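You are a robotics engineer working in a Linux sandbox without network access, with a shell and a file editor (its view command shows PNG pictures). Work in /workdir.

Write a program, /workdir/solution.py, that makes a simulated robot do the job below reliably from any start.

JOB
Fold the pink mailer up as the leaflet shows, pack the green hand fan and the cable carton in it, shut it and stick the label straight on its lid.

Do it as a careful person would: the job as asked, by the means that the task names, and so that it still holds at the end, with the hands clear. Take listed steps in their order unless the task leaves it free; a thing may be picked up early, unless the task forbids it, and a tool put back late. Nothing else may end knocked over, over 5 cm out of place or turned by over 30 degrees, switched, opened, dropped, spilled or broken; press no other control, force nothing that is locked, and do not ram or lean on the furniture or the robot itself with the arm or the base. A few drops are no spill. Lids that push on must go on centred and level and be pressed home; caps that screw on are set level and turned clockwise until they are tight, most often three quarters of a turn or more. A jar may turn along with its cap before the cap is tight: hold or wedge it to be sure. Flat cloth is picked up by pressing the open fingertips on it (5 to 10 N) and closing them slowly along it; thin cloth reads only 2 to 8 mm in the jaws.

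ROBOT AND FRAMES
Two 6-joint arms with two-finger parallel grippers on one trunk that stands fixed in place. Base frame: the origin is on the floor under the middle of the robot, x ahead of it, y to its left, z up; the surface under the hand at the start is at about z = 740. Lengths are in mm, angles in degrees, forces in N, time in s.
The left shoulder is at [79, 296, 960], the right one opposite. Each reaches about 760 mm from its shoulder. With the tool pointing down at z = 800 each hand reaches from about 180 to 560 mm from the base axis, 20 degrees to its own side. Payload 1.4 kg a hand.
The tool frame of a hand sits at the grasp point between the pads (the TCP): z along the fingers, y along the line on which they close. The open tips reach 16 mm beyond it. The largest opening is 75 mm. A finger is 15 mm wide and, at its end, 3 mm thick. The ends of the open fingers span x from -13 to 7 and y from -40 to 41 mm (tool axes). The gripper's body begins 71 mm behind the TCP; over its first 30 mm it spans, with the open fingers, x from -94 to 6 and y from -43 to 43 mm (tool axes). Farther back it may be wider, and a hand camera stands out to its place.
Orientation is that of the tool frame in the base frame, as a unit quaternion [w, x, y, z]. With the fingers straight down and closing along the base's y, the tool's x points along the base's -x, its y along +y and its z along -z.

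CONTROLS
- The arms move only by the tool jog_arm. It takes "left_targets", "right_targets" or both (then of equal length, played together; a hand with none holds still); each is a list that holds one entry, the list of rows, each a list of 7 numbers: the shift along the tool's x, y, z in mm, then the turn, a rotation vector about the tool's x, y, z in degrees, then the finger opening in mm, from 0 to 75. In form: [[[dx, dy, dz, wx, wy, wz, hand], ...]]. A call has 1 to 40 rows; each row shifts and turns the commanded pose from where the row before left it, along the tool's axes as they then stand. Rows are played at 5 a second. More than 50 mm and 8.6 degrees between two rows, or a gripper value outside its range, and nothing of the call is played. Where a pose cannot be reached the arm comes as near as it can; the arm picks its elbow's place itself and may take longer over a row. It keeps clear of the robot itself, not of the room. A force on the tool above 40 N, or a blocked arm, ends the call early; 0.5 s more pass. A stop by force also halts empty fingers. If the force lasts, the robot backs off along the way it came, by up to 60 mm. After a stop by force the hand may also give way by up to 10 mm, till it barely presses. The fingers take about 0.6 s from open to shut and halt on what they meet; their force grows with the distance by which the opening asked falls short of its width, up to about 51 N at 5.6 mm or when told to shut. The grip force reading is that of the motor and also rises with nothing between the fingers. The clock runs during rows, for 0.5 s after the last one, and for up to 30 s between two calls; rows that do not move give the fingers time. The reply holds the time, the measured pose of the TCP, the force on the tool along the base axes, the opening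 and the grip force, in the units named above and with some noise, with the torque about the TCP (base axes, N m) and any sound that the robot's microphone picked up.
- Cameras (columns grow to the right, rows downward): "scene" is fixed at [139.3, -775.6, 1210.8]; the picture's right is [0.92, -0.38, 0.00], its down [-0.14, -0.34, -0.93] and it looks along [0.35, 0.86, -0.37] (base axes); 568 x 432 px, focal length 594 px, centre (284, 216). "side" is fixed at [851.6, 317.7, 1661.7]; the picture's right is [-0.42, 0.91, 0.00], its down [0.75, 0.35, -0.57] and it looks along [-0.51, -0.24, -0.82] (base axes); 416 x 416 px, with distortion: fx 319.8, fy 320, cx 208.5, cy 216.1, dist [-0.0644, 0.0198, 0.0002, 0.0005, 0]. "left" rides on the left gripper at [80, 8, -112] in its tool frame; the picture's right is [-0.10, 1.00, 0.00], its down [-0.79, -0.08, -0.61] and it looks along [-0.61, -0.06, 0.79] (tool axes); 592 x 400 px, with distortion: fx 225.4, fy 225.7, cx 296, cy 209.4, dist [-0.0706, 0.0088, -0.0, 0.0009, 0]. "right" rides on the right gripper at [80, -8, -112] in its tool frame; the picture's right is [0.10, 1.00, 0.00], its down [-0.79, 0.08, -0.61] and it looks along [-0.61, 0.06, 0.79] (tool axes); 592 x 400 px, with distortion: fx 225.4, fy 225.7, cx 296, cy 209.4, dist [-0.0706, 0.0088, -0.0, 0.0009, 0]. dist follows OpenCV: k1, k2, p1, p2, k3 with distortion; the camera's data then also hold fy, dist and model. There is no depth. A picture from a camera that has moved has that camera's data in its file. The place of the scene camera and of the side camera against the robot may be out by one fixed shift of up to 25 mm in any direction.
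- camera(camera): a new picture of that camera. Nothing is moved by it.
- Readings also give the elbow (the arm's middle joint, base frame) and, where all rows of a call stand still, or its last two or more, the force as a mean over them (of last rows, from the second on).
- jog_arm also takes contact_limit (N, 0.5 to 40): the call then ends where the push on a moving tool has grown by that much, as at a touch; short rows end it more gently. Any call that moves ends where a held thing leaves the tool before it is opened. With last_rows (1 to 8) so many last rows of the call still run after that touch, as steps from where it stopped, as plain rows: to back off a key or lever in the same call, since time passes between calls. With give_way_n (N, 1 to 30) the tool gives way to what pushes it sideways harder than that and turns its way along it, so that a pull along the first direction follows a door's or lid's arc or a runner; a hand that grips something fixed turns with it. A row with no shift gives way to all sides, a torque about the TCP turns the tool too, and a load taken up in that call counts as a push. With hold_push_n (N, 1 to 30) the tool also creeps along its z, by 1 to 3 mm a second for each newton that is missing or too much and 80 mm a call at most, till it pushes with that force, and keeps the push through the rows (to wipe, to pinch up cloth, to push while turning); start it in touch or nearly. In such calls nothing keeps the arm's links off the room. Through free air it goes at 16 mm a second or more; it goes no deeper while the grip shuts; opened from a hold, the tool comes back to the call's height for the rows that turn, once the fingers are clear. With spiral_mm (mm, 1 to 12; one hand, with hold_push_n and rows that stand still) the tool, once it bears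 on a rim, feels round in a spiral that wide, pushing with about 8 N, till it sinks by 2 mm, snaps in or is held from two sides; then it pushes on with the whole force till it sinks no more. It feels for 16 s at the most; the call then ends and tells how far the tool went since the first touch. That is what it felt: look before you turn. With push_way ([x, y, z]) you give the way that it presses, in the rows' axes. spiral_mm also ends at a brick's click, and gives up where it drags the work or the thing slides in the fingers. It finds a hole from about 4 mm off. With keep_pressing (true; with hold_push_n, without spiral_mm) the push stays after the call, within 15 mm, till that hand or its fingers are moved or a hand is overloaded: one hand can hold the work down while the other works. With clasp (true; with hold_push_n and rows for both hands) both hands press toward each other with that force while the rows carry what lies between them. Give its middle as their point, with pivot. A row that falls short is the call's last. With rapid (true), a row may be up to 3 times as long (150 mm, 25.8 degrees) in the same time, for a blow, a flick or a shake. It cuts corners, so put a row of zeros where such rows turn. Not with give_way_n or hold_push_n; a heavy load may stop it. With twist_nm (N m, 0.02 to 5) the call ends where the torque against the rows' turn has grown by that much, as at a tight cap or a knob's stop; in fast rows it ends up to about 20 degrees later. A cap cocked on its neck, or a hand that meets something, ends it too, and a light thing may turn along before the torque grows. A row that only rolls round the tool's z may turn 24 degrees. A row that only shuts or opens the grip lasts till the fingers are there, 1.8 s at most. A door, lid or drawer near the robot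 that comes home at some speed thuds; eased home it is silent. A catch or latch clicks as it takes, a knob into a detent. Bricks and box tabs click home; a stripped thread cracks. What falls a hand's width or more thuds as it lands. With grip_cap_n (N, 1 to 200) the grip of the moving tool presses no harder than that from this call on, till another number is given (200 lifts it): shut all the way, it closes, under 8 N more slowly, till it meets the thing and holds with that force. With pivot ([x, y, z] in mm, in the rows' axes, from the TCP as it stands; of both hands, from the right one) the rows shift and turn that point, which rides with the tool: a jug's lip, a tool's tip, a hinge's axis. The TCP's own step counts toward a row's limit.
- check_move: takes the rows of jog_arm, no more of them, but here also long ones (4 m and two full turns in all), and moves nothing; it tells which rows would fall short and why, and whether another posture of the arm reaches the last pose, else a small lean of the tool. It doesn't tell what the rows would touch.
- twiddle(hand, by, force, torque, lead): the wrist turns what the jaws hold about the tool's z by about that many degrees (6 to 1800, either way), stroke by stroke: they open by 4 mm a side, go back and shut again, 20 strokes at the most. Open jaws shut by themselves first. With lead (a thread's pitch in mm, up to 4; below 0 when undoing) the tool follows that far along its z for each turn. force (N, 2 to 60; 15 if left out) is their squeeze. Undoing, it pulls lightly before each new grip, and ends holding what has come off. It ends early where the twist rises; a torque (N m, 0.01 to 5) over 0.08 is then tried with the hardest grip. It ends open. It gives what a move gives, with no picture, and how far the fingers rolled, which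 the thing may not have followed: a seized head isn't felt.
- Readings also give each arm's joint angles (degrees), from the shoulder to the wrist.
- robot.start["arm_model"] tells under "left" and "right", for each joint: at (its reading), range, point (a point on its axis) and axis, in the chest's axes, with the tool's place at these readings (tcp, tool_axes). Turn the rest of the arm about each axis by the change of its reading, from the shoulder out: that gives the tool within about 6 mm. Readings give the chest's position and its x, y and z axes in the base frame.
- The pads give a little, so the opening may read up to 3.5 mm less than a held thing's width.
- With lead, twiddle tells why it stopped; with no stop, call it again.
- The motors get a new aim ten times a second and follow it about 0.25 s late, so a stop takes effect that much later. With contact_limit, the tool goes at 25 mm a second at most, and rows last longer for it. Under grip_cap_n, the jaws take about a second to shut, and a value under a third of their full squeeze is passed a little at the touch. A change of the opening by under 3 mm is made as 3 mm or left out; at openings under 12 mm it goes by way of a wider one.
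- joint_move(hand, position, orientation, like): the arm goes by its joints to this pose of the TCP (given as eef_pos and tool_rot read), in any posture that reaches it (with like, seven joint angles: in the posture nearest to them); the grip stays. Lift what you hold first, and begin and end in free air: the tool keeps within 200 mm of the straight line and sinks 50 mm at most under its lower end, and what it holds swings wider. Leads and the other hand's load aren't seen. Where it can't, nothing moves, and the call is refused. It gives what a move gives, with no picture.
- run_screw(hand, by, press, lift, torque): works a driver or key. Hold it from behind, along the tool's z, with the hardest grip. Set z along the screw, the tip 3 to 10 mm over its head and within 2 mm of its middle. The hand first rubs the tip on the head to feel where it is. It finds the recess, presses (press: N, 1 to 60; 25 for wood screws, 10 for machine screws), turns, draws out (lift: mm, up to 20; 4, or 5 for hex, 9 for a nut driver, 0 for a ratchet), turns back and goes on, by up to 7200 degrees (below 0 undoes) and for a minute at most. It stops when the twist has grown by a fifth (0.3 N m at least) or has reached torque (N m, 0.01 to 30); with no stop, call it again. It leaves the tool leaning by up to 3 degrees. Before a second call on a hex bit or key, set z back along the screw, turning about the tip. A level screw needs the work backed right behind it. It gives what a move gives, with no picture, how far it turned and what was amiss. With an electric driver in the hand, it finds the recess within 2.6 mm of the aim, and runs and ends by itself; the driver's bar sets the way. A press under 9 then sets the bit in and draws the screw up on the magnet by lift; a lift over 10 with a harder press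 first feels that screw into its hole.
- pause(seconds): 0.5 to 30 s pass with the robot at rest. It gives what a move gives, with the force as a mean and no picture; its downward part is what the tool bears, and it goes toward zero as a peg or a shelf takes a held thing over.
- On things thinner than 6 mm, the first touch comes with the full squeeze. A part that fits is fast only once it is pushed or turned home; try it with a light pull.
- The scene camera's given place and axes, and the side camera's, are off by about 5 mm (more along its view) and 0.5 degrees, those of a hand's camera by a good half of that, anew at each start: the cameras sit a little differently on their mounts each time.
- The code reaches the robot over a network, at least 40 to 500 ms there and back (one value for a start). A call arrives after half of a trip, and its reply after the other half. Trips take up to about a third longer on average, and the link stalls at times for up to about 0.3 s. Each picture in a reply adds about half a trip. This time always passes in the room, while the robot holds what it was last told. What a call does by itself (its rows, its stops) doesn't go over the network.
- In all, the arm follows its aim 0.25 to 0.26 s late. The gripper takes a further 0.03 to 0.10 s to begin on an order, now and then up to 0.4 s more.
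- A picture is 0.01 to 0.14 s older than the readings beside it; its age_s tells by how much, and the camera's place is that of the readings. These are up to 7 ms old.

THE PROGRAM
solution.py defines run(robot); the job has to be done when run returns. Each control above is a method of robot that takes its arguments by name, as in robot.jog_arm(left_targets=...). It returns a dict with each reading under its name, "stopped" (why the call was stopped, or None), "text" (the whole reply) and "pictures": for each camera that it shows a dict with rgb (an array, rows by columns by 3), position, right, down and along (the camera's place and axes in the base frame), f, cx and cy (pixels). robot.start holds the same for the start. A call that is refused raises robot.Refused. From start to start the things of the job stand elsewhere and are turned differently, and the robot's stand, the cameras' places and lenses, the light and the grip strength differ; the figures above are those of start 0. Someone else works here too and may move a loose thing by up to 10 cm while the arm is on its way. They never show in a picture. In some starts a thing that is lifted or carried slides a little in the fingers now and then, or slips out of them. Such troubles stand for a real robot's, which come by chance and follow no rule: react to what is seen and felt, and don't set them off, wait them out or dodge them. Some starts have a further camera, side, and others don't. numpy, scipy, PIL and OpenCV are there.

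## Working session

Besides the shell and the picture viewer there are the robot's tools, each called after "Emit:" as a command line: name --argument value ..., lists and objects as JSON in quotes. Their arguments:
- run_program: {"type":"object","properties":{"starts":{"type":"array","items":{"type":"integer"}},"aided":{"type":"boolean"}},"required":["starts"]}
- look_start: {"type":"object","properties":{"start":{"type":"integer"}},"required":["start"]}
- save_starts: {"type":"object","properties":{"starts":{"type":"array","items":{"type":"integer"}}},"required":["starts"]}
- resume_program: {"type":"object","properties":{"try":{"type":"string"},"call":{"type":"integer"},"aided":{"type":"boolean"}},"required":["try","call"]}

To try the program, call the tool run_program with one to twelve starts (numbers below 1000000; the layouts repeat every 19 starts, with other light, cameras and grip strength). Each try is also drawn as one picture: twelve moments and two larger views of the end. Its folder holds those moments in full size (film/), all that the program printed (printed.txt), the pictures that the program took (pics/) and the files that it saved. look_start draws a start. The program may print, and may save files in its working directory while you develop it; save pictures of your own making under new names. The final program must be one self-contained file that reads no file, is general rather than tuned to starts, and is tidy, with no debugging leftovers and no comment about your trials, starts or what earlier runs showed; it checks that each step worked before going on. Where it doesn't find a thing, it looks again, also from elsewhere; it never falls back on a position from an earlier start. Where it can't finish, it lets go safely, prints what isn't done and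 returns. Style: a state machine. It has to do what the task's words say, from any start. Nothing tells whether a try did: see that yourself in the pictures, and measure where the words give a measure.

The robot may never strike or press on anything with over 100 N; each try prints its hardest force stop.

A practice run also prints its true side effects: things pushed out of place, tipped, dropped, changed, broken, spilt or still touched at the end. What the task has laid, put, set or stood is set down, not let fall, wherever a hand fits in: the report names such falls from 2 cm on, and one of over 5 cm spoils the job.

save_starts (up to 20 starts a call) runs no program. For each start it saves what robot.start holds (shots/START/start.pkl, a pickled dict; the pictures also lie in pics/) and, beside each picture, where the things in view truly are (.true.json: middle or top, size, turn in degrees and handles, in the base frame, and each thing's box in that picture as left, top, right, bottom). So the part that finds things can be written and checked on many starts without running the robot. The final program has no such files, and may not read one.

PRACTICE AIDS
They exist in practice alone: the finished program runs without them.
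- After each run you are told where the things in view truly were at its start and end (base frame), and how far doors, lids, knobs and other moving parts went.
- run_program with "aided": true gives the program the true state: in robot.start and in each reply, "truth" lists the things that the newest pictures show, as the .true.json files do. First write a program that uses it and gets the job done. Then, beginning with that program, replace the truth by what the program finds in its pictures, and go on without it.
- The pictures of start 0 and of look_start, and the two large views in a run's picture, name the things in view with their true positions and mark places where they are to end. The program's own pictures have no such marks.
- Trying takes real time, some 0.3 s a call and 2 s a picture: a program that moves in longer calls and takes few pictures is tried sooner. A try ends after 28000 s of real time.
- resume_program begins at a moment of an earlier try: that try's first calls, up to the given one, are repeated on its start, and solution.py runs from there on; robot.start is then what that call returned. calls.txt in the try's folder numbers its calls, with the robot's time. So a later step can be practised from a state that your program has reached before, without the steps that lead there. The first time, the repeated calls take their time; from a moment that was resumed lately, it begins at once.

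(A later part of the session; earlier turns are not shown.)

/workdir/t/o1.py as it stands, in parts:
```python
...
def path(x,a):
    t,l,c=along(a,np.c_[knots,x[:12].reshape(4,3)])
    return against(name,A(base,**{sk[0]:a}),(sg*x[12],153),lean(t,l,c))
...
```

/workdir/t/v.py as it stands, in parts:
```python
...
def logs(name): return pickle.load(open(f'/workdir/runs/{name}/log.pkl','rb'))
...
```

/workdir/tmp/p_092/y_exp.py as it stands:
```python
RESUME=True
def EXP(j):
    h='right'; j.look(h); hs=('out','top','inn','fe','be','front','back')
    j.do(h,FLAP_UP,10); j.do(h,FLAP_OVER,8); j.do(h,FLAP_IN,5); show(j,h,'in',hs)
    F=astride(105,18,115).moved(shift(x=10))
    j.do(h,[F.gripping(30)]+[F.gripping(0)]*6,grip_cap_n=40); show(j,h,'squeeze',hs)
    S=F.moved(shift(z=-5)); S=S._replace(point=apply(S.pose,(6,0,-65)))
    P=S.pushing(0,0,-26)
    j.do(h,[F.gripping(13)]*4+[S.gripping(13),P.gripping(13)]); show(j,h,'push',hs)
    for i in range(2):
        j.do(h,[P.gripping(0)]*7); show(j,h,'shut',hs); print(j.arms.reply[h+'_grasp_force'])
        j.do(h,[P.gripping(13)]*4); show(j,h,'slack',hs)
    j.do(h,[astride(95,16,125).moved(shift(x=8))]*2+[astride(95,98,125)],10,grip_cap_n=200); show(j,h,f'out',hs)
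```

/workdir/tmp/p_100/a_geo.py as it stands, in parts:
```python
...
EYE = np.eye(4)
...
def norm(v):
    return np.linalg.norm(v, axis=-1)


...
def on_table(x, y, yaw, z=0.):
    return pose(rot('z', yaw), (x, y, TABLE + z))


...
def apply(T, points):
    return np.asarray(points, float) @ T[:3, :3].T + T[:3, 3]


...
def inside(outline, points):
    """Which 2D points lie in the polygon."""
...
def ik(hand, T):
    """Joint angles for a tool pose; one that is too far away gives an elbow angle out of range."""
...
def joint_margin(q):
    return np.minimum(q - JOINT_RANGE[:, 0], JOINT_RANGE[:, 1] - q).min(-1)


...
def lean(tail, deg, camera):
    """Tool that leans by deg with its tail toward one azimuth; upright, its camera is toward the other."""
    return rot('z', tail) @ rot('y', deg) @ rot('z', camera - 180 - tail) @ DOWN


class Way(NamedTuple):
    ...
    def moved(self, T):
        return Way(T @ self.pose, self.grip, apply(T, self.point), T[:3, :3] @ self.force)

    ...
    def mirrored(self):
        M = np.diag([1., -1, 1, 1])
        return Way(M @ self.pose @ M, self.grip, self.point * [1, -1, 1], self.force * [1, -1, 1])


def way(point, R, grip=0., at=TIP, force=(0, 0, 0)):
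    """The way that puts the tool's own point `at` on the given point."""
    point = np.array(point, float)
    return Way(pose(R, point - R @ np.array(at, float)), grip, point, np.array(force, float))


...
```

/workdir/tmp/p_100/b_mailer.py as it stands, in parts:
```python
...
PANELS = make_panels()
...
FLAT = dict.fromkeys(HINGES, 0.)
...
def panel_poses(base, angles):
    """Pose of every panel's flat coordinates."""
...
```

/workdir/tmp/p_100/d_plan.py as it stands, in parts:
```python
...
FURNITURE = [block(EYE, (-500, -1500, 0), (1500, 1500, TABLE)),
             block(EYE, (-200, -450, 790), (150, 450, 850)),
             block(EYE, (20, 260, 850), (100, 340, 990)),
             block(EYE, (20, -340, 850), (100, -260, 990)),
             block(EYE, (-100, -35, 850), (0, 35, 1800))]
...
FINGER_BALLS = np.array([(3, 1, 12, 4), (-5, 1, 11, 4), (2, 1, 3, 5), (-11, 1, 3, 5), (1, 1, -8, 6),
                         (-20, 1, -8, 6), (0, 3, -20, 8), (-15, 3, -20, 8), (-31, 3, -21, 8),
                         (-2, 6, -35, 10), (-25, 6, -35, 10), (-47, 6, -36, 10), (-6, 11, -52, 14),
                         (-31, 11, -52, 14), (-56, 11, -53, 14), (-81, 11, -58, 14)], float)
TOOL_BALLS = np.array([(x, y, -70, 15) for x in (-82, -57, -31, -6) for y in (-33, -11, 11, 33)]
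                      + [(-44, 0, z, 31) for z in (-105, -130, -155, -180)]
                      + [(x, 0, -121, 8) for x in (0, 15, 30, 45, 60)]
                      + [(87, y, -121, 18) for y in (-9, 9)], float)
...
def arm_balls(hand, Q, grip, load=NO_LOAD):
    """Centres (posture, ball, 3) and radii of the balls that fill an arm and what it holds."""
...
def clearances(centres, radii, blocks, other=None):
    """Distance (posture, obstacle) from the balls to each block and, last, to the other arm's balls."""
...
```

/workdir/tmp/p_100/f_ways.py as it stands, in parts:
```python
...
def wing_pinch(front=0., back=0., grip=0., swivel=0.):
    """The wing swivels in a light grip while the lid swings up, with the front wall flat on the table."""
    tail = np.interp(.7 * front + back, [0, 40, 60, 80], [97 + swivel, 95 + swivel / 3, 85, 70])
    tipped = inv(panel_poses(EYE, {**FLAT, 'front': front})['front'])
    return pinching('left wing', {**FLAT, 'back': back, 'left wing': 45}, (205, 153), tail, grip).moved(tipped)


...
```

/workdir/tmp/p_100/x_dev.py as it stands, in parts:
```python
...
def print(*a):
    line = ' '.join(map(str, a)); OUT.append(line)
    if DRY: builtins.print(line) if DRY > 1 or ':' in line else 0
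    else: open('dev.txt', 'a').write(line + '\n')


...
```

View /workdir/tmp/a.png

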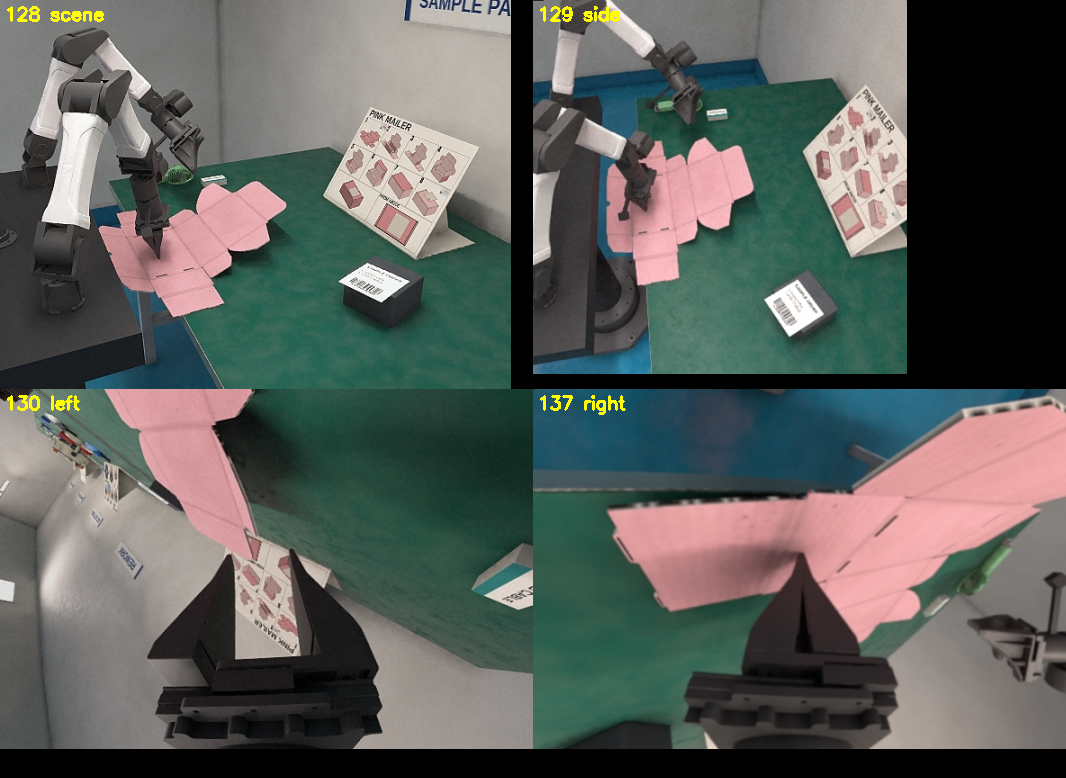

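```bash
cd /workdir/t; python3 - <<'E'
from v import *
import glob
for d in sorted(glob.glob('/workdir/runs/097_start*'))+sorted(glob.glob('/workdir/runs/100_start*')):
    name=d.split('/')[-1]; L=logs(name)
    S=[l for l in L if 'raise_back_wall' in l['stack'] and 'swing_lid' in l['stack'] and l['call']=='jog_arm']
    top=max(S,key=lambda l:l['ang']['back']); C=[l for l in L if 'crease_back_wall' in l['stack'] and l['call']=='jog_arm'][:3]
    print(name,int(name[9:])%19,f"x{top['tbox'][0]:.0f} top{top['ang']['back']:.0f} lid{top['ang']['lid']:.0f} tilt{top['tbox'][4]} rest{C[0]['ang']['back']:.0f} lid{C[0]['ang']['lid']:.0f} front{C[0]['ang']['front']:.0f}",[l['tbox'][4] for l in C], 'F',np.round(top['r']['right_ft_force']))
E
cat > gap.py <<'E'
from v import *
def toolballs(w):
    f=FINGER_BALLS+[0,w.grip/2,0,0]; B=np.vstack([f,f*[1,-1,1,1],TOOL_BALLS]); return apply(w.pose,B[:,:3])[None],B[:,3]
def gap(w,angles,name):
    T=panel_poses(EYE,{**FLAT,**angles})[name]; o=PANELS[name].outline
    pts=np.array([(x,y,1.5) for x in np.linspace(o[:,0].min(),o[:,0].max(),25) for y in np.linspace(o[:,1].min(),o[:,1].max(),25)]); pts=pts[inside(o,pts[:,:2])]
    c,r=toolballs(w); D=norm(c[0][:,None]-apply(T,pts))-r[:,None]-1.5; return round(D.min())
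E
python3 - <<'E'
import sys; sys.path.insert(0,'/workdir/t')
from gap import *
B=on_table(320,10,0)
for X,l in ((-15,(150,12,110)),(0,(150,12,110)),(10,(150,16,100)),(15,(160,18,95)),(25,(160,22,95))):
    w=way((X,30,3),lean(*l)).mirrored(); out=[]
    qr=ik('right',w.moved(B).pose); R=arm_balls('right',qr,0)
    for top in (80,90):
        p=wing_pinch(back=top).moved(B); ql=ik('left',p.pose)
        out+=[top,[gap(w,{'back':top,'lid':8},n) for n in ('back','lid','tuck')],round(clearances(*arm_balls('left',ql,0),[],R).min()),round(joint_margin(ql)),round(clearances(*arm_balls('left',ql,0),FURNITURE[1:]).min())]
    print(X,l,round(joint_margin(qr)),round(clearances(*R,FURNITURE[1:]).min()),*out)
E
```

```text
097_start57 0 x317 top74 lid6 tilt0 rest29 lid2 front21 [0, 0, 0] F [-0. -1. 20.]
097_start58 1 x314 top74 lid4 tilt0 rest29 lid2 front21 [0, 0, 0] F [ 0.  1. 21.]
097_start60 3 x319 top76 lid3 tilt0 rest28 lid2 front22 [17, 19, 0] F [ 2.  0. 21.]
097_start61 4 x324 top74 lid5 tilt0 rest29 lid3 front20 [0, 0, 0] F [-0.  1. 18.]
097_start62 5 x320 top71 lid7 tilt1 rest28 lid2 front22 [0, 0, 0] F [ 1.  1. 20.]
097_start65 8 x320 top74 lid5 tilt0 rest28 lid2 front20 [0, 0, 0] F [-0.  1. 19.]
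097_start66 9 x308 top74 lid6 tilt0 rest28 lid2 front20 [0, 0, 0] F [ 0.  0. 20.]
097_start68 11 x306 top76 lid3 tilt0 rest30 lid2 front22 [0, 0, 0] F [-1. -2. 21.]
097_start70 13 x325 top75 lid5 tilt0 rest29 lid2 front21 [0, 0, 0] F [ 0. -0. 20.]
097_start71 14 x315 top76 lid4 tilt0 rest29 lid2 front21 [0, 0, 0] F [-1. -1. 20.]
097_start73 16 x326 top74 lid5 tilt0 rest29 lid2 front21 [0, 0, 0] F [ 0.  0. 20.]
097_start74 17 x318 top73 lid6 tilt0 rest28 lid3 front19 [0, 0, 0] F [ 1.  0. 19.]
100_start76 0 x312 top75 lid3 tilt0 rest30 lid3 front21 [0, 0, 0] F [-0. -1. 21.]
100_start78 2 x328 top74 lid5 tilt0 rest29 lid3 front21 [0, 0, 0] F [-0.  1. 19.]
100_start79 3 x324 top75 lid4 tilt0 rest30 lid2 front22 [0, 0, 0] F [ 0. -0. 21.]
100_start82 6 x311 top60 lid11 tilt7 rest22 lid3 front22 [16, 20, 20] F [-1.  0. 19.]
100_start83 7 x332 top74 lid5 tilt0 rest28 lid2 front20 [0, 0, 0] F [-1.  1. 19.]
100_start85 9 x309 top76 lid4 tilt0 rest29 lid2 front21 [0, 0, 0] F [-1.  1. 20.]
100_start86 10 x323 top72 lid6 tilt0 rest28 lid3 front21 [0, 0, 0] F [ 0. -0. 19.]
100_start88 12 x331 top72 lid6 tilt0 rest30 lid3 front22 [0, 0, 0] F [ 0.  3. 18.]
100_start89 13 x322 top74 lid5 tilt0 rest29 lid2 front20 [0, 0, 0] F [ 1.  1. 20.]
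100_start90 14 x316 top75 lid5 tilt0 rest29 lid2 front21 [0, 0, 0] F [ 0.  1. 19.]
100_start91 15 x313 top72 lid6 tilt0 rest28 lid2 front22 [0, 0, 0] F [ 1.  1. 18.]
100_start94 18 x316 top76 lid4 tilt0 rest30 lid2 front21 [0, 0, 0] F [-1. -0. 20.]
-15 (150, 12, 110) 65 76 80 [41, 32, 79] 49 20 91 90 [30, 14, 46] 48 7 43
0 (150, 12, 110) 64 91 80 [29, 17, 64] 50 20 91 90 [20, -1, 31] 51 7 43
10 (150, 16, 100) 64 108 80 [37, 26, 72] 55 20 91 90 [27, 7, 39] 55 7 43
15 (160, 18, 95) 64 113 80 [40, 32, 81] 48 20 91 90 [29, 14, 48] 46 7 43
25 (160, 22, 95) 61 115 80 [32, 29, 82] 52 20 91 90 [25, 10, 49] 52 7 43
```

```bash
cd /workdir/t; python3 tr.py 100:78 170 192 Rout,Rtop,Rinn,Rfe,Rbe,front,back right | cut -c1-170; grep -B1 -A6 "has moved" ../runs/100_start88/dev.txt | cut -c1-170 | head -14; grep "check Lwin" ../runs/100_start*/dev.txt | awk -F'[ /]' '{printf "%s%s ", ($2!=p?"\n"$2":":""), $5"/"$6; p=$2}'
```

```text
171 do       Rout=-0 Rtop=1 Rinn=0 Rfe=78 Rbe=81 front=86? back=86? | r tip[  -1 -238    7] aim[   0 -207    9] w51.1 F[ 0 -7  4] box384,26,-1
172 do       Rout=0 Rtop=1 Rinn=0 Rfe=78 Rbe=81 front=86? back=86? | r tip[  -1 -238    8] aim[   2 -206   16] w51.1 F[ 0 -7  0] box384,26,-1
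173 do       Rout=1 Rtop=1 Rinn=0 Rfe=78 Rbe=81 front=86? back=86? | r tip[  -1 -238   10] aim[   3 -205   23] w51.1 F[ 0 -7  0] box384,26,-1
174 do       Rout=1 Rtop=35 Rinn=16 Rfe=78 Rbe=81 front=86? back=86? | r tip[  -2 -211   66] aim[   0 -194   71] w50.8 F[ 0 -3  1] box384,26,-1
175 do       Rout=0 Rtop=14 Rinn=3 Rfe=78 Rbe=81 front=86? back=86? | r tip[  -2 -252   58] aim[   0 -252   62] w50.5 F[ 0  0 -1] box384,26,-1
179 goto     Rout=0 Rtop=14 Rinn=3 Rfe=78 Rbe=81? front=86 back=86? | r tip[  -8 -288   31] aim[  -8 -286   30] w0.0 F[-2  1  2] box384,26,-1
181 do       Rout=-0 Rtop=14? Rinn=3? Rfe=78 Rbe=81 front=86 back=86? | r tip[ -8 -78 114] aim[ -8 -76 114] w0.0 F[-2 -2  0] box384,26,-1
182 do       Rout=-0 Rtop=14 Rinn=3? Rfe=78 Rbe=81 front=86 back=86? | r tip[-14 -94  66] aim[-14 -92  66] w75.0 F[1 0 1] box384,26,-1
183 do       Rout=0 Rtop=14 Rinn=1 Rfe=81 Rbe=81 front=86 back=86? | r tip[ -11 -106   18] aim[ -12 -106   16] w30.1 F[0 1 3] box384,26,-1
184 do       Rout=0 Rtop=14 Rinn=1 Rfe=88 Rbe=88 front=85 back=86? | r tip[   0 -112   18] aim[   2 -110   18] w2.2 F[-1  0  0] box384,26,-1
185 do       Rout=0 Rtop=14 Rinn=1? Rfe=78 Rbe=81 front=85 back=86? | r tip[  -9 -114   93] aim[  -8 -110   98] w30.1 F[-3 -2 -2] box384,26,-1
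190 recover  Rout=0? Rtop=14? Rinn=1? Rfe=78 Rbe=81 front=85? back=86? | r tip[ -30 -116  164] aim[ -29 -114  168] w44.3 F[ 1 -1 -2] box384,26,-1
191 let_go   Rout=0? Rtop=14? Rinn=1? Rfe=78 Rbe=81 front=85? back=86? | r tip[ -30 -116  164] aim[ -29 -114  168] w44.3 F[ 0  0 -1] box384,26,-1
192 goto     Rout=0? Rtop=14? Rinn=1? Rfe=78 Rbe=81 front=85? back=86? | r tip[ -30 -116  164] aim[ -29 -114  168] w44.3 F[0 0 0] box384,26,-1
match carton [464.  84.   0.] 1.59
clear_table: the carton has moved
  at 39 ['state', 'clear_table', 'park', 'pick', 'sight', 'locate', 'views', 'view'] w 65.7 75.0
#43 trouble box[ 358. -121.    1.] err[-12.3  -3.5   0.2]
  find 903 904 [ 0.8 -0.1 -0. ]
#51 recovered box[ 358. -121.    1.] err[-12.4  -3.5   0.2]
#51 == clear_table t=96 box[ 358. -121.    1.] err[-12.4  -3.5   0.2]
park carton [530. 400.] 60 37.1888

runs:check/Lwin=9 check/Lwin=16 check/Lwin=14 check/Lwin=-3 check/Lwin=92 check/Lwin=16 check/Lwin=-2 check/Lwin=92 check/Lwin=15 check/Lwin=6 check/Lwin=22 check/Lwin=-2 check/Lwin=91 check/Lwin=12 check/Lwin=16 check/Lwin=-3 check/Lwin=92 check/Lwin=15 check/Lwin=-3 check/Lwin=93 check/Lwin=16 check/Lwin=-3 check/Lwin=92 check/Lwin=9 check/Lwin=19 check/Lwin=15 check/Lwin=-3 check/Lwin=92 check/Lwin=12 check/Lwin=20 check/Lwin=-3 check/Lwin=91 check/Lwin=-1 check/Lwin=-1 check/Lwin=-1 check/Lwin=-1 check/Lwin=-1 check/Lwin=13 check/Lwin=-2 check/Lwin=92 
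```

```bash
cd /workdir; ls; wc -l p/*.py; cat b.sh
```

```text
b.sh
p
pics
runs
shots
solution.py
src
start0
t
tmp
   236 p/a_geo.py
    76 p/b_mailer.py
   145 p/c0_see.py
   292 p/c1_track.py
   127 p/d_plan.py
   125 p/e_arms.py
   196 p/f_ways.py
    74 p/g_goods.py
    59 p/h_label.py
   223 p/i_bench.py
   601 p/j_job.py
    30 p/k_run.py
   147 p/x_dev.py
    23 p/y_exp.py
  2354 total
# usage: sh b.sh 'python lines (RESUME=True; STOP="pack"; GUARD=False; def EXP(j): ...)' ; t/prep.py makes the snapshots
cd /workdir; if [ -f "$1" ]; then cp "$1" p/y_exp.py; else printf '\n%s\n' "$1" > p/y_exp.py; fi; cat p/[a-y]*_*.py > solution.py; python3 -c "exec(open('solution.py').read())"
```

```bash
cd /workdir; cat p/j_job.py
```

```text
# ---------------------------------------------------------------- the job

class Job(Bench):
    """Each state is a method that does one step, checks it and returns the name of the next state."""

    def __init__(self, robot):
        super().__init__(robot)
        self.table = np.zeros(GRID.shape[:2], bool)
        self.stations = {}
        self.carried = None
        self.pinch = None

    # ------------------------------------------------------------ getting ready

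    def survey(self):
        """Look over the table, and learn the errors of the arms and the cameras from the blank's outline."""
        tracker, views = self.tracker, [self.view(name) for name in self.fixed]
        self.feeder, self.things = None, {}
        for w in [LOOKOUTS[0], *CLOSE_LOOKS, LOOKOUTS[1]]:
            for hand in sorted(HANDS, key=lambda h: -SIDE[h] * self.arms.reading(h)[1, 3]):
                self.arms.travel(hand, sided(hand, w), self.surroundings())
                views.append(self.view(hand))
        views += [self.view(name) for name in self.fixed]
        votes = tracker.from_above(views, lambda v: v.evidence('mailer'), CARD)
        place, share = match_shape(votes, [p.outline for p in PANELS.values()], np.arange(-60, 61, 4), 30)
        tracker.place(place, 30)
        agreeing, due = sum(tracker.update(view, tracker.search([view], 0)) for view in views)
        if share < .8 or agreeing < .6 * due:
            raise Trouble('the mailer is not to be seen')
        things = {name: self.locate(name, views) for name in GOODS}
        self.feeder, self.things = self.locate('label', views), things
        self.plan_work(views)
        return 'clear_table'

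    def plan_work(self, views):
        """Map the table and choose where the mailer is to lie: near the robot while the back wall is folded, so that
        the lid is in reach; far enough on the table for the front wall to be held down; farther out for the rest."""
        bare = self.tracker.from_above(views, lambda v: v.table, 0) > .2
        covered = self.footprint([apply(self.box, shape) for shape in PANEL_SHAPES]
                                 + [apply(T, hull) for name, T in self.things.items() for hull in GOODS[name].looks])
        edge = GRID[np.argmax((bare & (norm(GRID - (500, 0)) < 560)).sum(1) > 40), 0, 0]
        self.table = (cv2.morphologyEx(bare | covered, cv2.MORPH_CLOSE, np.ones((13, 13))) > 0) & (GRID[..., 0] > edge)
        early = [at_edge((-30, 280), 180), HOLD_FLAP]
        self.stations = {'near': self.station(320, early), 'front': self.station(np.clip(edge + 110, 320, 395), early),
                         'far': self.station(371, RIGHT_SIDE_WAYS)}
        print('edge', edge, [T[:2, 3] for T in self.stations.values()])  # dev

    def station(self, x, ways):
        """A pose of the mailer at x, so far to the left that the label's feeder leaves the right hand room for these ways."""
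        for y in range(10, 131, 10):
            T = on_table(x, y, 0)
            balls = [arm_balls('right', ik('right', T @ w.mirrored().pose), w.grip) for w in ways]
            balls.append((apply(T, EDGE_POINTS)[None], np.zeros(len(EDGE_POINTS))))
            if min(clearances(*b, [block(self.feeder, *FEEDER)]).min() for b in balls) > 14:
                break
        return T

    @staticmethod
    def footprint(shapes):
        covered = np.zeros(GRID.shape[:2], np.uint8)
        for shape in shapes:
            cv2.fillPoly(covered, [cv2.convexHull(np.int32(cells_of(shape)[:, ::-1]))], 1)
        return covered

    def work_area(self):
        """The cells of the table that the mailer and the left hand will pass over."""
        stations = list(self.stations.values())
        path = [blend(self.box, stations[0], t) for t in np.linspace(0, 1, 6)]
        area = self.footprint([apply(T, shape) for T in stations + path for shape in PANEL_SHAPES])
        for w in [w.moved(T) for T in stations for w in LOW_WAYS] + [LOW_WAYS[-1].moved(T) for T in path]:
            for *centre, radius in np.vstack([FINGER_BALLS + [0, w.grip / 2, 0, 0], TOOL_BALLS]):
                centre = apply(w.pose, centre)
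                if centre[2] - radius < TABLE + 45:
                    cv2.circle(area, cells_of(centre)[::-1].tolist(), int(radius / CELL) + 1, 1, -1)
        return area > 0

    @staticmethod
    def room(name, places, taken):
        """How far a thing is from the taken cells, in each of some places."""
        free = cv2.distanceTransform(np.uint8(~taken), cv2.DIST_L2, 3) * CELL
        rim = np.vstack([dense(hull[::2, :2], 0) for hull in GOODS[name].looks])
        return np.array([free[tuple(cells_of(apply(T, rim)).T)].min() for T in places])

    def graspable(self, name, grasp, T, blocks=()):
        w = grasp.moved(T)
        return self.ease('left', [w, w.moved(shift(z=60))], [*self.surroundings(name), *blocks]) > 4

    def packing_pose(self, name, T):
        """The thing's frame, turned if it has two like ends, in which it can be taken as it has to be for packing."""
        goods = GOODS[name]
        frames = [T @ pose(rot('z', turn)) for turn in goods.turns]
        box = [Block(b.pose, b.half + 8) for b in mailer_blocks(self.stations['far'], OPEN_BOX)]
        return next((T for T in frames if self.graspable(name, goods.grasp(180, goods.lean), T, box)), None)

    def clear_table(self):
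        """Move the goods out of the way of the folding, to where they can be taken for packing."""
        area = self.work_area()
        self.things.update({name: self.locate(name) for name in GOODS if name not in self.things})
        for name in sorted(GOODS, key=lambda name: norm(self.things[name][:3, 3] - shoulder('left'))):
            T = self.things[name]
            if self.room(name, [T], area)[0] < 10 or self.packing_pose(name, T) is None:
                self.park(name, area)
        return 'lift_wing'

    def park(self, name, area):
        goods = GOODS[name]
        options = [goods.grasp(camera, tilt, sideways) for sideways in (0, 8, -8, 15, -15) for tilt in (0, 20, 35) for camera in (180, 0)]
        for _ in range(3):
            T = self.things[name]
            grasps = [grasp for grasp in options if self.graspable(name, grasp, T)]
            if grasps:
                break
            self.pull(name)
        others = self.footprint([apply(T, hull) for other, T in self.things.items() if other != name for hull in GOODS[other].looks])
        places = [on_table(x, y, yaw) for x in range(230, 620, 20) for y in range(100, 640, 20) for yaw in range(0, 360, 30)]
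        room = self.room(name, places, area | ~self.table | (cv2.dilate(others, np.ones((7, 7))) > 0))
        merit = np.minimum(room, 36) - [.03 * distance(T, place) for place in places]
        for i in np.argsort(-merit):
            if room[i] > 0 and self.packing_pose(name, places[i]) is not None:
                for grasp in grasps:
                    if self.graspable(name, grasp, places[i]):
                        print('park', name, places[i][:2, 3], round(yaw_of(places[i])), room[i])  # dev
                        self.pick(name, grasp)
                        self.set_down(places[i])
                        self.sight(name)
                        return
        raise Trouble(f'there is no place to park the {name}')

    # ------------------------------------------------------------ handling the goods

    def sight(self, name):
        """Measure a thing against the left hand; raises Trouble if it is no longer where it was."""
        before, view = self.things[name], self.view('left')
        self.things[name], share = fit_goods(self.tracker, [view], name, before)
        print('sight', name, round(share, 2), (inv(before) @ self.things[name])[:2, 3])  # dev
        if share < .35 or distance(before, self.things[name]) > 22:
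            self.things[name] = self.locate(name)
            raise Trouble(f'the {name} has moved')

    def pull(self, name):
        """Draw a thing nearer with the shut fingers hooked over its far side."""
        goods = GOODS[name]

        def hook(beyond, z, tilt):
            spot = apply(self.things[name], (goods.spot[0] / 2, 0, 0))
            azimuth = azimuth_of(spot - shoulder('left'))
            across = abs(sind(azimuth - yaw_of(self.things[name])))
            out = rot('z', azimuth) @ [goods.width / 2 / max(across, .5) + beyond, 0, z]
            return way(spot + out, lean(azimuth + 180, tilt, azimuth + 90))

        low = goods.looks[-1][:, 2].max() - 11
        tilt = next((t for t in range(25, 62, 3) if joint_margin(ik('left', hook(22, low - 4, t).pose)) > 3), 60)
        self.arms.travel('left', hook(16, low + 45, tilt), self.obstacles())
        self.sight(name)
        end = hook(-135, 6, max(tilt - 25, 10))
        self.arms.follow({'left': [hook(19, low + 15, tilt), hook(19, low, tilt), hook(-25, 7, tilt), end, hook(-105, 70, tilt - 15)]}, 8)
        self.things[name] = self.locate(name)

    def pick(self, name, grasp):
        goods, arms = GOODS[name], self.arms
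        arms.travel('left', grasp.moved(shift(z=60) @ self.things[name]), self.obstacles())
        self.sight(name)
        w = grasp.moved(self.things[name])
        arms.follow({'left': [w.moved(shift(z=35)), w] + [w.gripping(0)] * 7}, 10, grip_cap_n=35)
        if abs(arms.width('left') - goods.width + 1) > 5:
            raise Trouble(f'the fingers have missed the {name}')
        self.carried = name, grasp, self.things.pop(name)
        balls = goods.balls()
        arms.load['left'] = np.c_[apply(inv(grasp.pose), balls[:, :3]), balls[:, 3]]
        arms.follow({'left': [w.gripping(0).moved(shift(z=45))]})

    def carry(self, T, height):
        self.arms.travel('left', self.carried[1].gripping(0).moved(shift(z=height) @ T), self.obstacles(), 30)

    def put(self, T, height):
        """Set the thing down from above its place, allowing for how far it has slid in the fingers."""
        (name, grasp, _), arms = self.carried, self.arms
        held = arms.where('left') @ inv(grasp.pose)
        seen, share = fit_goods(self.tracker, [self.view('left')], name, held)
        slid = (inv(held) @ seen)[0, 3]
        print('held', name, round(share, 2), (inv(held) @ seen)[:2, 3], round(yaw_of(inv(held) @ seen)))  # dev
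        w = grasp.gripping(0).moved(T @ shift(x=-slid * (5 < abs(slid) < 30)))
        arms.follow({'left': [w.moved(shift(z=z)) for z in (height, 15, 0, 0)]}, 10)
        self.carried, arms.load['left'] = None, NO_LOAD
        free = w.gripping(GOODS[name].width + 9)
        arms.follow({'left': [free] * 4 + [free.moved(shift(z=height + 15))]}, 10, grip_cap_n=200)

    def set_down(self, T):
        name = self.carried[0]
        self.carry(T, 45)
        self.put(T, 45)
        self.things[name] = T

    # ------------------------------------------------------------ front wall and back wall

    def edge_height(self, hand, edge):
        T = panel_poses(EYE, self.tracker.angles())[f'{hand} {edge.panel}']
        return apply(T, (edge.spot[0], edge.spot[1] * SIDE[hand], 0))[2]

    def lift_edge(self, hand, edge, expected):
        """Press a pad against a cut edge and carry the panel up by it, till the fold has taken a set."""
        for _ in range(4):
            rest = self.edge_height(hand, edge)
            if rest > edge.enough:
                return
            rest *= rest > 4
            depth = min(rest, 9)
            push = edge.push * (1 - depth / 20)
            self.approach(hand, Way(shift(z=28) @ edge.way(rest, 0, 10, depth).pose, 50))
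            self.do(hand, [Way(shift(z=12) @ edge.way(rest, 0, 8, depth).pose, 50), edge.way(rest, 0, 5, depth),
                           edge.way(rest, push, 0, depth)], 8)
            self.expected = expected
            for rise in (3, 9):
                self.do(hand, [edge.way(rest + rise, push, 0, depth)], 3)
            self.do(hand, [edge.way(rise, push * np.interp(rise, [35, 80], [1, .45]), 0, depth)
                           for rise in np.arange(rest + 11, edge.top + 1, 4)], 8)
            back = [edge.way(.5 * edge.top, .4 * push, 0, depth), Way(edge.way(.35 * edge.top, 0, 14, depth).pose, 50)]
            self.do(hand, back + [back[-1].moved(shift(z=30))])
            self.check(hand)
        if self.edge_height(hand, edge) <= edge.enough:
            raise Trouble(f'the {hand} {edge.panel} will not come up')

    def lift_wing(self):
        """Bend a wing up, as a handle for the lid."""
        self.bring(self.stations['near'])
        self.hold('right', HOLD_LID)
        self.lift_edge('left', WING_EDGE, {'left wing': 22})
        return 'raise_front_wall'

    def swing_lid(self, wall, top, rest):
        """Take the wing between the pads and swing the lid up about the front wall's fold or the back wall's."""
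        swivel = np.clip((self.box[0, 3] - 330) / 5, 0, 14)

        def swung(angle):
            return wing_pinch(**{wall: angle}, swivel=swivel)

        pinch, last = swung(0), swung(.4 * top)
        self.approach('left', under_wing(186, 25, swivel))
        self.do('left', [under_wing(Y, z, swivel) for Y, z in ((180, 3), (140, 3), (128, 20))], 10)
        self.do('left', [Way(pinch.pose @ shift(y=1.5 - grip / 2), grip) for grip in (30, 20, 10)] + [pinch] * 8, grip_cap_n=9)
        if self.arms.width('left') < 1:
            raise Trouble('the fingers have missed the wing')
        self.expected = {wall: rest, 'left wing': 22}
        self.do('left', map(swung, np.linspace(0, top, 7)))
        self.do('left', map(swung, np.linspace(top, .4 * top, 5)))
        wide = Way(last.pose @ shift(y=15), 40)
        self.do('left', [last.gripping(40), wide, wide, wide.backed(45), wide.backed(45).moved(shift(y=45))], grip_cap_n=200)

    def raise_front_wall(self):
        if self.angle('front') < 15:
            self.bring(self.stations['front'])
            self.hold('right', HOLD_FRONT)
            self.swing_lid('front', 68, 22)
            self.let_go('right')
            self.check('left')
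            self.require('front', 15)
        return 'raise_back_wall'

    def raise_back_wall(self):
        if self.angle('back') < 20:
            self.bring(self.stations['near'])
            self.hold('right', HOLD_BASE)
            self.swing_lid('back', 80, 29)
            self.expected['lid'] = 0
            self.check('left')
            self.require('back', 20)
        return 'crease_back_wall'

    def crease_back_wall(self):
        """Fold the back wall far over and press it, so that it springs back to upright."""
        self.bring(self.stations['near'], 14)
        self.hold('right', HOLD_FLAP)
        rest = self.angle('back') + .6 * self.angle('lid')
        self.approach('left', under_lid(rest - 11, 105))
        self.expected = {'back': 86, 'lid': 0, 'left back ear': -15, 'right back ear': -15}
        self.do('left', [under_lid(a) for a in np.linspace(rest - 11, 135, 11)] + [on_back_wall(135, 3)], 15)
        self.do('left', [on_back_wall(148, 16)])
        self.robot.pause(seconds=6)
< truncated lines 280-317 >
....angle(f'{hand} outer') < 25 and min(self.angle(f'{hand} {wall} ear') for wall in EAR_LEANS) < 66

    def fold_right_ears(self):
        self.bring(self.stations['far'], 20)
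        if self.holding['left'] is None:
            self.step_aside('right')
        self.hold('left', HOLD_SIDE)
        self.fold_ears('right')
        return 'right_walls'

    def right_walls(self):
        """The ears have drawn their walls outward: push these upright again."""
        self.hold('left', HOLD_SIDE)
        Y = -50 if self.box[1, 3] < 45 else 25
        start = on_front_wall(62, 0, Y).moved(shift(x=-6))
        self.approach('right', start.moved(shift(z=20)))
        self.expected = {'front': 86, 'back': 87}
        self.do('right', [start, *(on_front_wall(*key, Y) for key in ((80, 1), (92, 1), (80, 0))), start, start.moved(shift(z=30))], 5)
        self.approach('right', under_lid(66, 105))
        self.do('right', [*map(under_lid, (66, 80, 88, 88, 80)), under_lid(76, 105)], 8)
        self.check('right')
        self.require('front', 82)
        self.require('back', 82)
        return 'roll_right_side'

    def roll_side(self, hand):
        """Raise the side wall, roll its inner half over the ears and work its tabs into their slots."""
        raised, half_rolled, rolled = ({f'{hand} {panel}': angle for panel, angle in shape.items()} for shape in (RAISED, HALF_ROLLED, ROLLED))
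        if self.angle(f'{hand} outer') < 78:
            clicks = self.arms.clicks
            if self.angle(f'{hand} top') + self.angle(f'{hand} inner') < 70:
                self.lift_edge(hand, FLAP_EDGE, {f'{hand} top': 14, f'{hand} inner': 5})
                strokes = [(FLAP_UP, 10), (FLAP_OVER, 8), (FLAP_IN, 5)]
            else:
                strokes = [(FLAP_BACK, 6), (FLAP_IN, 5)]
            self.approach(hand, strokes[0][0][0].moved(shift(z=25)))
            self.expected, self.otherwise = half_rolled, [raised, rolled]
            for ways, step in strokes:
                self.do(hand, ways, step)
            self.lock_side(hand, clicks + 2)
            if self.arms.clicks < clicks + 2:
                raise Trouble(f'the tabs of the {hand} side wall have not clicked')
        self.expected, self.otherwise = {}, []
        self.tracker.lock({'front': 88, 'back': 88, **rolled})

    def lock_side(self, hand, clicks):
        """Squeeze the wall's halves together, and bear down on its top ever harder while the fingers shut and slacken."""
        for _ in range(5):
            self.do(hand, [AT_FOOT.gripping(30)] + [AT_FOOT.gripping(0)] * 6, grip_cap_n=40)
            if self.arms.width(hand) < 5:
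                for wall in EAR_LEANS:
                    self.tracker.expect(f'{hand} {wall} ear', 35)
                self.otherwise.append({f'{hand} {panel}': angle for panel, angle in SLIPPED.items()})
                break
            if self.arms.width(hand) < 12:
                self.do(hand, [AT_FOOT.gripping(13)] * 4 + [ON_TOP])
                for force in (25, 29, 32, 34, 35, 35, 35):
                    clicked, push = self.arms.clicks >= clicks, ON_TOP.pushing(.1 * force, 0, -force)
                    self.do(hand, [push] * 3 + [push.gripping(0)] * 7 + [push] * 4)
                    if clicked:
                        break
                break
        self.do(hand, OFF_WALL, 10, grip_cap_n=200)

    def roll_right_side(self):
        if self.ears_open('right'):
            return 'fold_right_ears'
        self.hold('left', HOLD_SIDE)
        self.roll_side('right')
        return 'flatten_wing'

    def flatten_wing(self):
        """The wing that served as a handle would stand in the way of the left side wall."""
        self.hold('right', HOLD_WALL)
        self.let_go('left')
        start = on_wing(self.angle('left wing') + 14)
        self.approach('left', start)
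        self.expected = {'left wing': -2}
        self.do('left', [start, *map(on_wing, (10, -10, -35, -10, 10, 25))], 8)
        self.check('left')
        if self.angle('left wing') > 10:
            raise Trouble('the left wing is still bent')
        return 'fold_left_ears'

    def fold_left_ears(self):
        self.hold('right', HOLD_WALL)
        self.fold_ears('left')
        return 'roll_left_side'

    def roll_left_side(self):
        if self.ears_open('left'):
            return 'fold_left_ears'
        self.hold('right', HOLD_WALL)
        self.roll_side('left')
        return 'pack'

    # ------------------------------------------------------------ packing and shutting

    def in_box(self, name):
        """Whether the thing shows through the box's opening."""
        self.goto('left', OVER_BOX)
        view = self.view('left')
        self.look('left', [view])
        camera, goods = self.tracker.camera(view), GOODS[name]
        opening = silhouette(view.pic, [apply(inv(camera) @ self.box, dense(oblong(-56, 56, 102), 70))])
        shown = (view.evidence(name) > 0)[opening > 0].sum() / goods.mask(view.pic, camera, self.box @ goods.packed).sum()
        print('in box', name, round(shown, 2))  # dev
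        return shown > .25

    def pack(self):
        self.step_aside('right', 'left')
        for name, goods in GOODS.items():
            if name not in self.things:
                if self.in_box(name):
                    continue
                self.things[name] = self.locate(name)
            if self.packing_pose(name, self.things[name]) is None:
                self.park(name, self.footprint([apply(self.box, shape * 1.1) for shape in PANEL_SHAPES[:4]]) > 0)
            self.things[name] = self.packing_pose(name, self.things[name])
            self.pick(name, goods.grasp(180, goods.lean))
            self.carry(self.box @ goods.packed, 95)
            self.look('left')
            self.put(self.box @ goods.packed, 95)
            if not self.in_box(name):
                raise Trouble(f'the {name} is not in the box')
        return 'fold_wings'

    def fold_wings(self):
        for hand in ('right', 'left'):
            wing = f'{hand} wing'
            if self.angle(wing) < 84:
                self.step_aside(OTHER[hand], hand)
                self.hold(OTHER[hand], HOLD_CORNER)
                start = behind_wing(self.angle(wing) - 14)
                self.approach(hand, start.moved(shift(3, 28, 5)))
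                self.expected = {wing: 93, 'lid': -3}
                self.do(hand, [start] + [behind_wing(a, np.interp(a, [5, 60, 120, 176], [1.5, 4, 4, 2])) for a in np.linspace(5, 176, 14)]
                        + [behind_wing(176, 2)] * 3)
                if self.lag(hand) > 22:
                    self.expected[wing] = 45
                self.do(hand, [*map(behind_wing, (160, 140, 120, 105, 90, 75, 62)), behind_wing(62).backed(40)])
                self.let_go(OTHER[hand])
                self.check(hand)
                self.require(wing, 84)
        self.step_aside('left')
        return 'bend_tuck'

    def bend_tuck(self):
        if self.angle('tuck') < 30:
            self.hold('right', HOLD_RIM)
            self.approach('left', tuck_pinch(0, 40).moved(shift(y=100)))
            self.do('left', [tuck_pinch(0, 40)] + [tuck_pinch(0)] * 7, grip_cap_n=20)
            if self.arms.width('left') < 1:
                raise Trouble('the fingers have missed the tuck')
            wide = tuck_pinch(40, 36)
            self.expected = {'tuck': 40, 'lid': 0}
            self.do('left', [*map(tuck_pinch, np.linspace(0, 80, 7))])
            self.do('left', [tuck_pinch(60), tuck_pinch(40), wide, wide, wide.backed(50)], grip_cap_n=200)
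            self.check('left')
            self.require('tuck', 30)
        return 'shut_lid'

    def shut_lid(self):
        """Bend the tuck under, carry the lid down till the tuck is behind the front wall, and press it home."""
        self.hold('right', HOLD_RIM)
        self.goto('left', TUCK_OVER[0].moved(shift(x=6, z=10)))
        self.expected = {'lid': 90, 'tuck': 89}
        self.do('left', TUCK_OVER + toward(TUCK_OVER[-1], LID_DOWN[0], 8), 8)
        lead = self.steer('left', LID_DOWN + LID_DOWN[-1:])
        self.do('left', toward(LID_DOWN[-1].moved(shift(*lead)), LID_HOME[0], 7), 8)
        self.do('left', LID_HOME[1:], 8)
        self.do('left', [on_lid(90, 24, 0), on_lid(90, 24, 0).moved(shift(x=-5, z=60))], 8)
        self.check('left')
        self.require('lid', 76)
        self.tracker.lock({'back': 90, 'lid': 90, 'tuck': 89, 'left wing': 92, 'right wing': 92})
        return 'peel_label'

    # ------------------------------------------------------------ the label

    def label_grip(self):
        """Tilt and swivel of a pinch that has room at the feeder and over the lid, and where the box has to lie for it."""
        def merit(option):
            grip, box = option
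            ways = [label_pinch(*grip, 32).moved(self.feeder @ shift(x=x)) for x in (-36, 0)]
            ways += [label_pinch(*grip).moved(T) for T in (peeled(self.feeder, 20, 20), box @ ON_LID, box @ ON_LID @ shift(-45, 0, 40))]
            moved = distance(box, self.box) + 2 * abs(yaw_of(inv(box) @ self.box))
            return min(self.ease('right', ways, FURNITURE), 8) - abs(grip[1]) / 20 - abs(grip[0] - 32) / 8 - 3 * (moved > 1) - moved / 60
        boxes = [self.box @ pose(rot('z', yaw), (x, y, 0)) for x in (0, 35) for y in (0, -40, -80) for yaw in (0, 12)]
        return max((((tilt, swivel), box) for tilt in (32, 38, 26) for swivel in range(-36, 25, 6) for box in boxes), key=merit)

    def peel_label(self):
        """Take the label by a corner of its free end and roll that corner up, so that it peels off its backing."""
        arms = self.arms
        grip, box = self.label_grip()
        print('grip', grip, box[:2, 3], round(yaw_of(box)))  # dev
        self.bring(box)
        self.step_aside('right', 'left')
        self.look('right')
        arms.travel('right', label_pinch(*grip, 32).moved(self.feeder @ shift(x=-36)), self.obstacles())
        view = self.view('right')
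        label, agreeing = fit_label(view.pic, self.tracker.camera(view), self.feeder)
        print('label', agreeing, (inv(self.feeder) @ label)[:3, 3], to_rotvec((inv(self.feeder) @ label)[:3, :3]))  # dev
        if agreeing < 35:
            self.feeder = self.locate('label')
            raise Trouble('the label has moved')
        self.feeder = label
        arms.follow({'right': [label_pinch(*grip, 32).moved(label @ shift(x=x)) for x in (-30, 3)]}, 8)
        pinch = label_pinch(*grip)
        arms.follow({'right': [label_pinch(*grip, width).moved(label) for width in (22, 12)] + [pinch.moved(label)] * 6}, 8, grip_cap_n=200)
        arms.follow({'right': [pinch.moved(peeled(label, *key)) for key in ((10, 0), (10, 0), (20, 3), (20, 3), (20, 20), (20, 20))]}, 4, 3)
        arms.follow({'right': [pinch.moved(peeled(label, *key)) for key in ((10, 50), (0, 75))]}, 8, 3)
        self.pinch = pinch
        return 'lay_label'

    def lay_label(self):
        """Hold the label over the lid, set it straight as the other hand's camera sees it, and lay it down."""
        arms, pinch = self.arms, self.pinch
        if pinch is None:
            return 'peel_label'
        self.goto('left', AWAY)
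        arms.travel('right', pinch.moved(shift(z=70) @ self.box @ ON_LID), self.obstacles(), 25)
        arms.follow({'right': [pinch.moved(shift(z=35) @ self.box @ ON_LID)]}, 5)
        self.goto('left', OVER_LID)
        view = self.view('left')
        self.look('left', [view])
        camera, held = self.tracker.camera(view), self.tracker.true_pose('right', arms.aim['right']) @ inv(pinch.pose)
        if view.white[silhouette(view.pic, [apply(inv(camera) @ held, dense(LABEL_OUTLINE, 0))]) > 0].mean() < .25:
            self.pinch = None
            raise Trouble('the label is not in the hand')
        seen, agreeing = fit_label(view.pic, camera, held, 6)
        off = inv(held) @ seen if agreeing > 25 else EYE
        print('label held', agreeing, (inv(held) @ seen)[:3, 3], to_rotvec((inv(held) @ seen)[:3, :3]))  # dev
        spot = self.box @ ON_LID @ inv(pose(rot('z', yaw_of(off)), (*off[:2, 3], 0)))
        arms.follow({'right': [pinch.moved(shift(z=z) @ spot) for z in (35, 35, 15, 6, 0, -3, -3)]}, 5)
        return 'free_label'

    def free_label(self):
        """Hold the label down with the other hand and draw the fingers off it."""
        self.goto('left', on_label(35, 0).moved(shift(z=25)))
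        self.do('left', [on_label(35, 0), on_label(35, 0, 8)], 8)
        free = Way(self.tracker.true_pose('right', self.arms.aim['right']) @ shift(y=-4), 10)
        for steps in ([(0, 0, 0)] * 4, [(-15, 0, 2), (-40, 0, 8)]):
            self.arms.follow({'right': [free.moved(shift(*self.box[:3, :3] @ step)) for step in steps]}, 5)
        self.pinch = None
        self.do('left', [on_label(35, 0), on_label(35, 0).moved(shift(z=40))])
        self.arms.follow({'right': [free.moved(shift(*self.box[:3, :3] @ (-45, 0, 35)))]})
        return 'press_label'

    def press_label(self):
        self.goto('right', AWAY)
        self.goto('left', on_label(33, 0).moved(shift(z=25)))
        for X in (33, 0, -33):
            self.do('left', [on_label(X, Y, force).moved(shift(z=z)) for Y in (0, 33, -33)
                             for z, force in ((14, 0), (0, 0), (0, 7), (0, 7), (0, 0), (14, 0))], 10)
        self.goto('left', OVER_LID)
        view = self.view('left')
        self.step_aside('left')
        self.look('left', [view])
        label, agreeing = fit_label(view.pic, self.tracker.camera(view), self.box @ ON_LID)
        off = inv(self.box @ ON_LID) @ label
        print('label on lid', agreeing, off[:3, 3], to_rotvec(off[:3, :3]))  # dev
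        if agreeing < 35 or abs(yaw_of(off)) > 6:
            raise Trouble('the label does not lie flat and straight')
        return 'done'

    # ------------------------------------------------------------ after trouble

    def recover(self):
        """Set down what is carried, free the hands, except one that holds the label, and look at the mailer anew."""
        arms, hands = self.arms, HANDS if self.pinch is None else ('left',)
        if self.carried and arms.width('left') > 10:
            self.set_down(self.carried[2])
        self.carried, arms.load['left'] = None, NO_LOAD
        for hand in sorted(hands, key=lambda h: self.holding[h] is not None):
            if self.holding[hand] is None:
                free = Way(arms.where(hand), min(75, arms.width(hand) + 14) if arms.width(hand) > 1 else 0)
                back = [w for w in (free.backed(40), free.backed(40).moved(shift(z=40))) if joint_margin(ik(hand, w.pose)) > 3]
                arms.follow({hand: [free] * 3 + back}, grip_cap_n=200)
            self.let_go(hand)
        if self.feeder is not None:
            for hand in hands:
                self.goto(hand, ASIDE if self.pinch is None else AWAY)
            self.find_mailer(self.views('left'), 160)
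            if self.expected:
                self.check('left')
```

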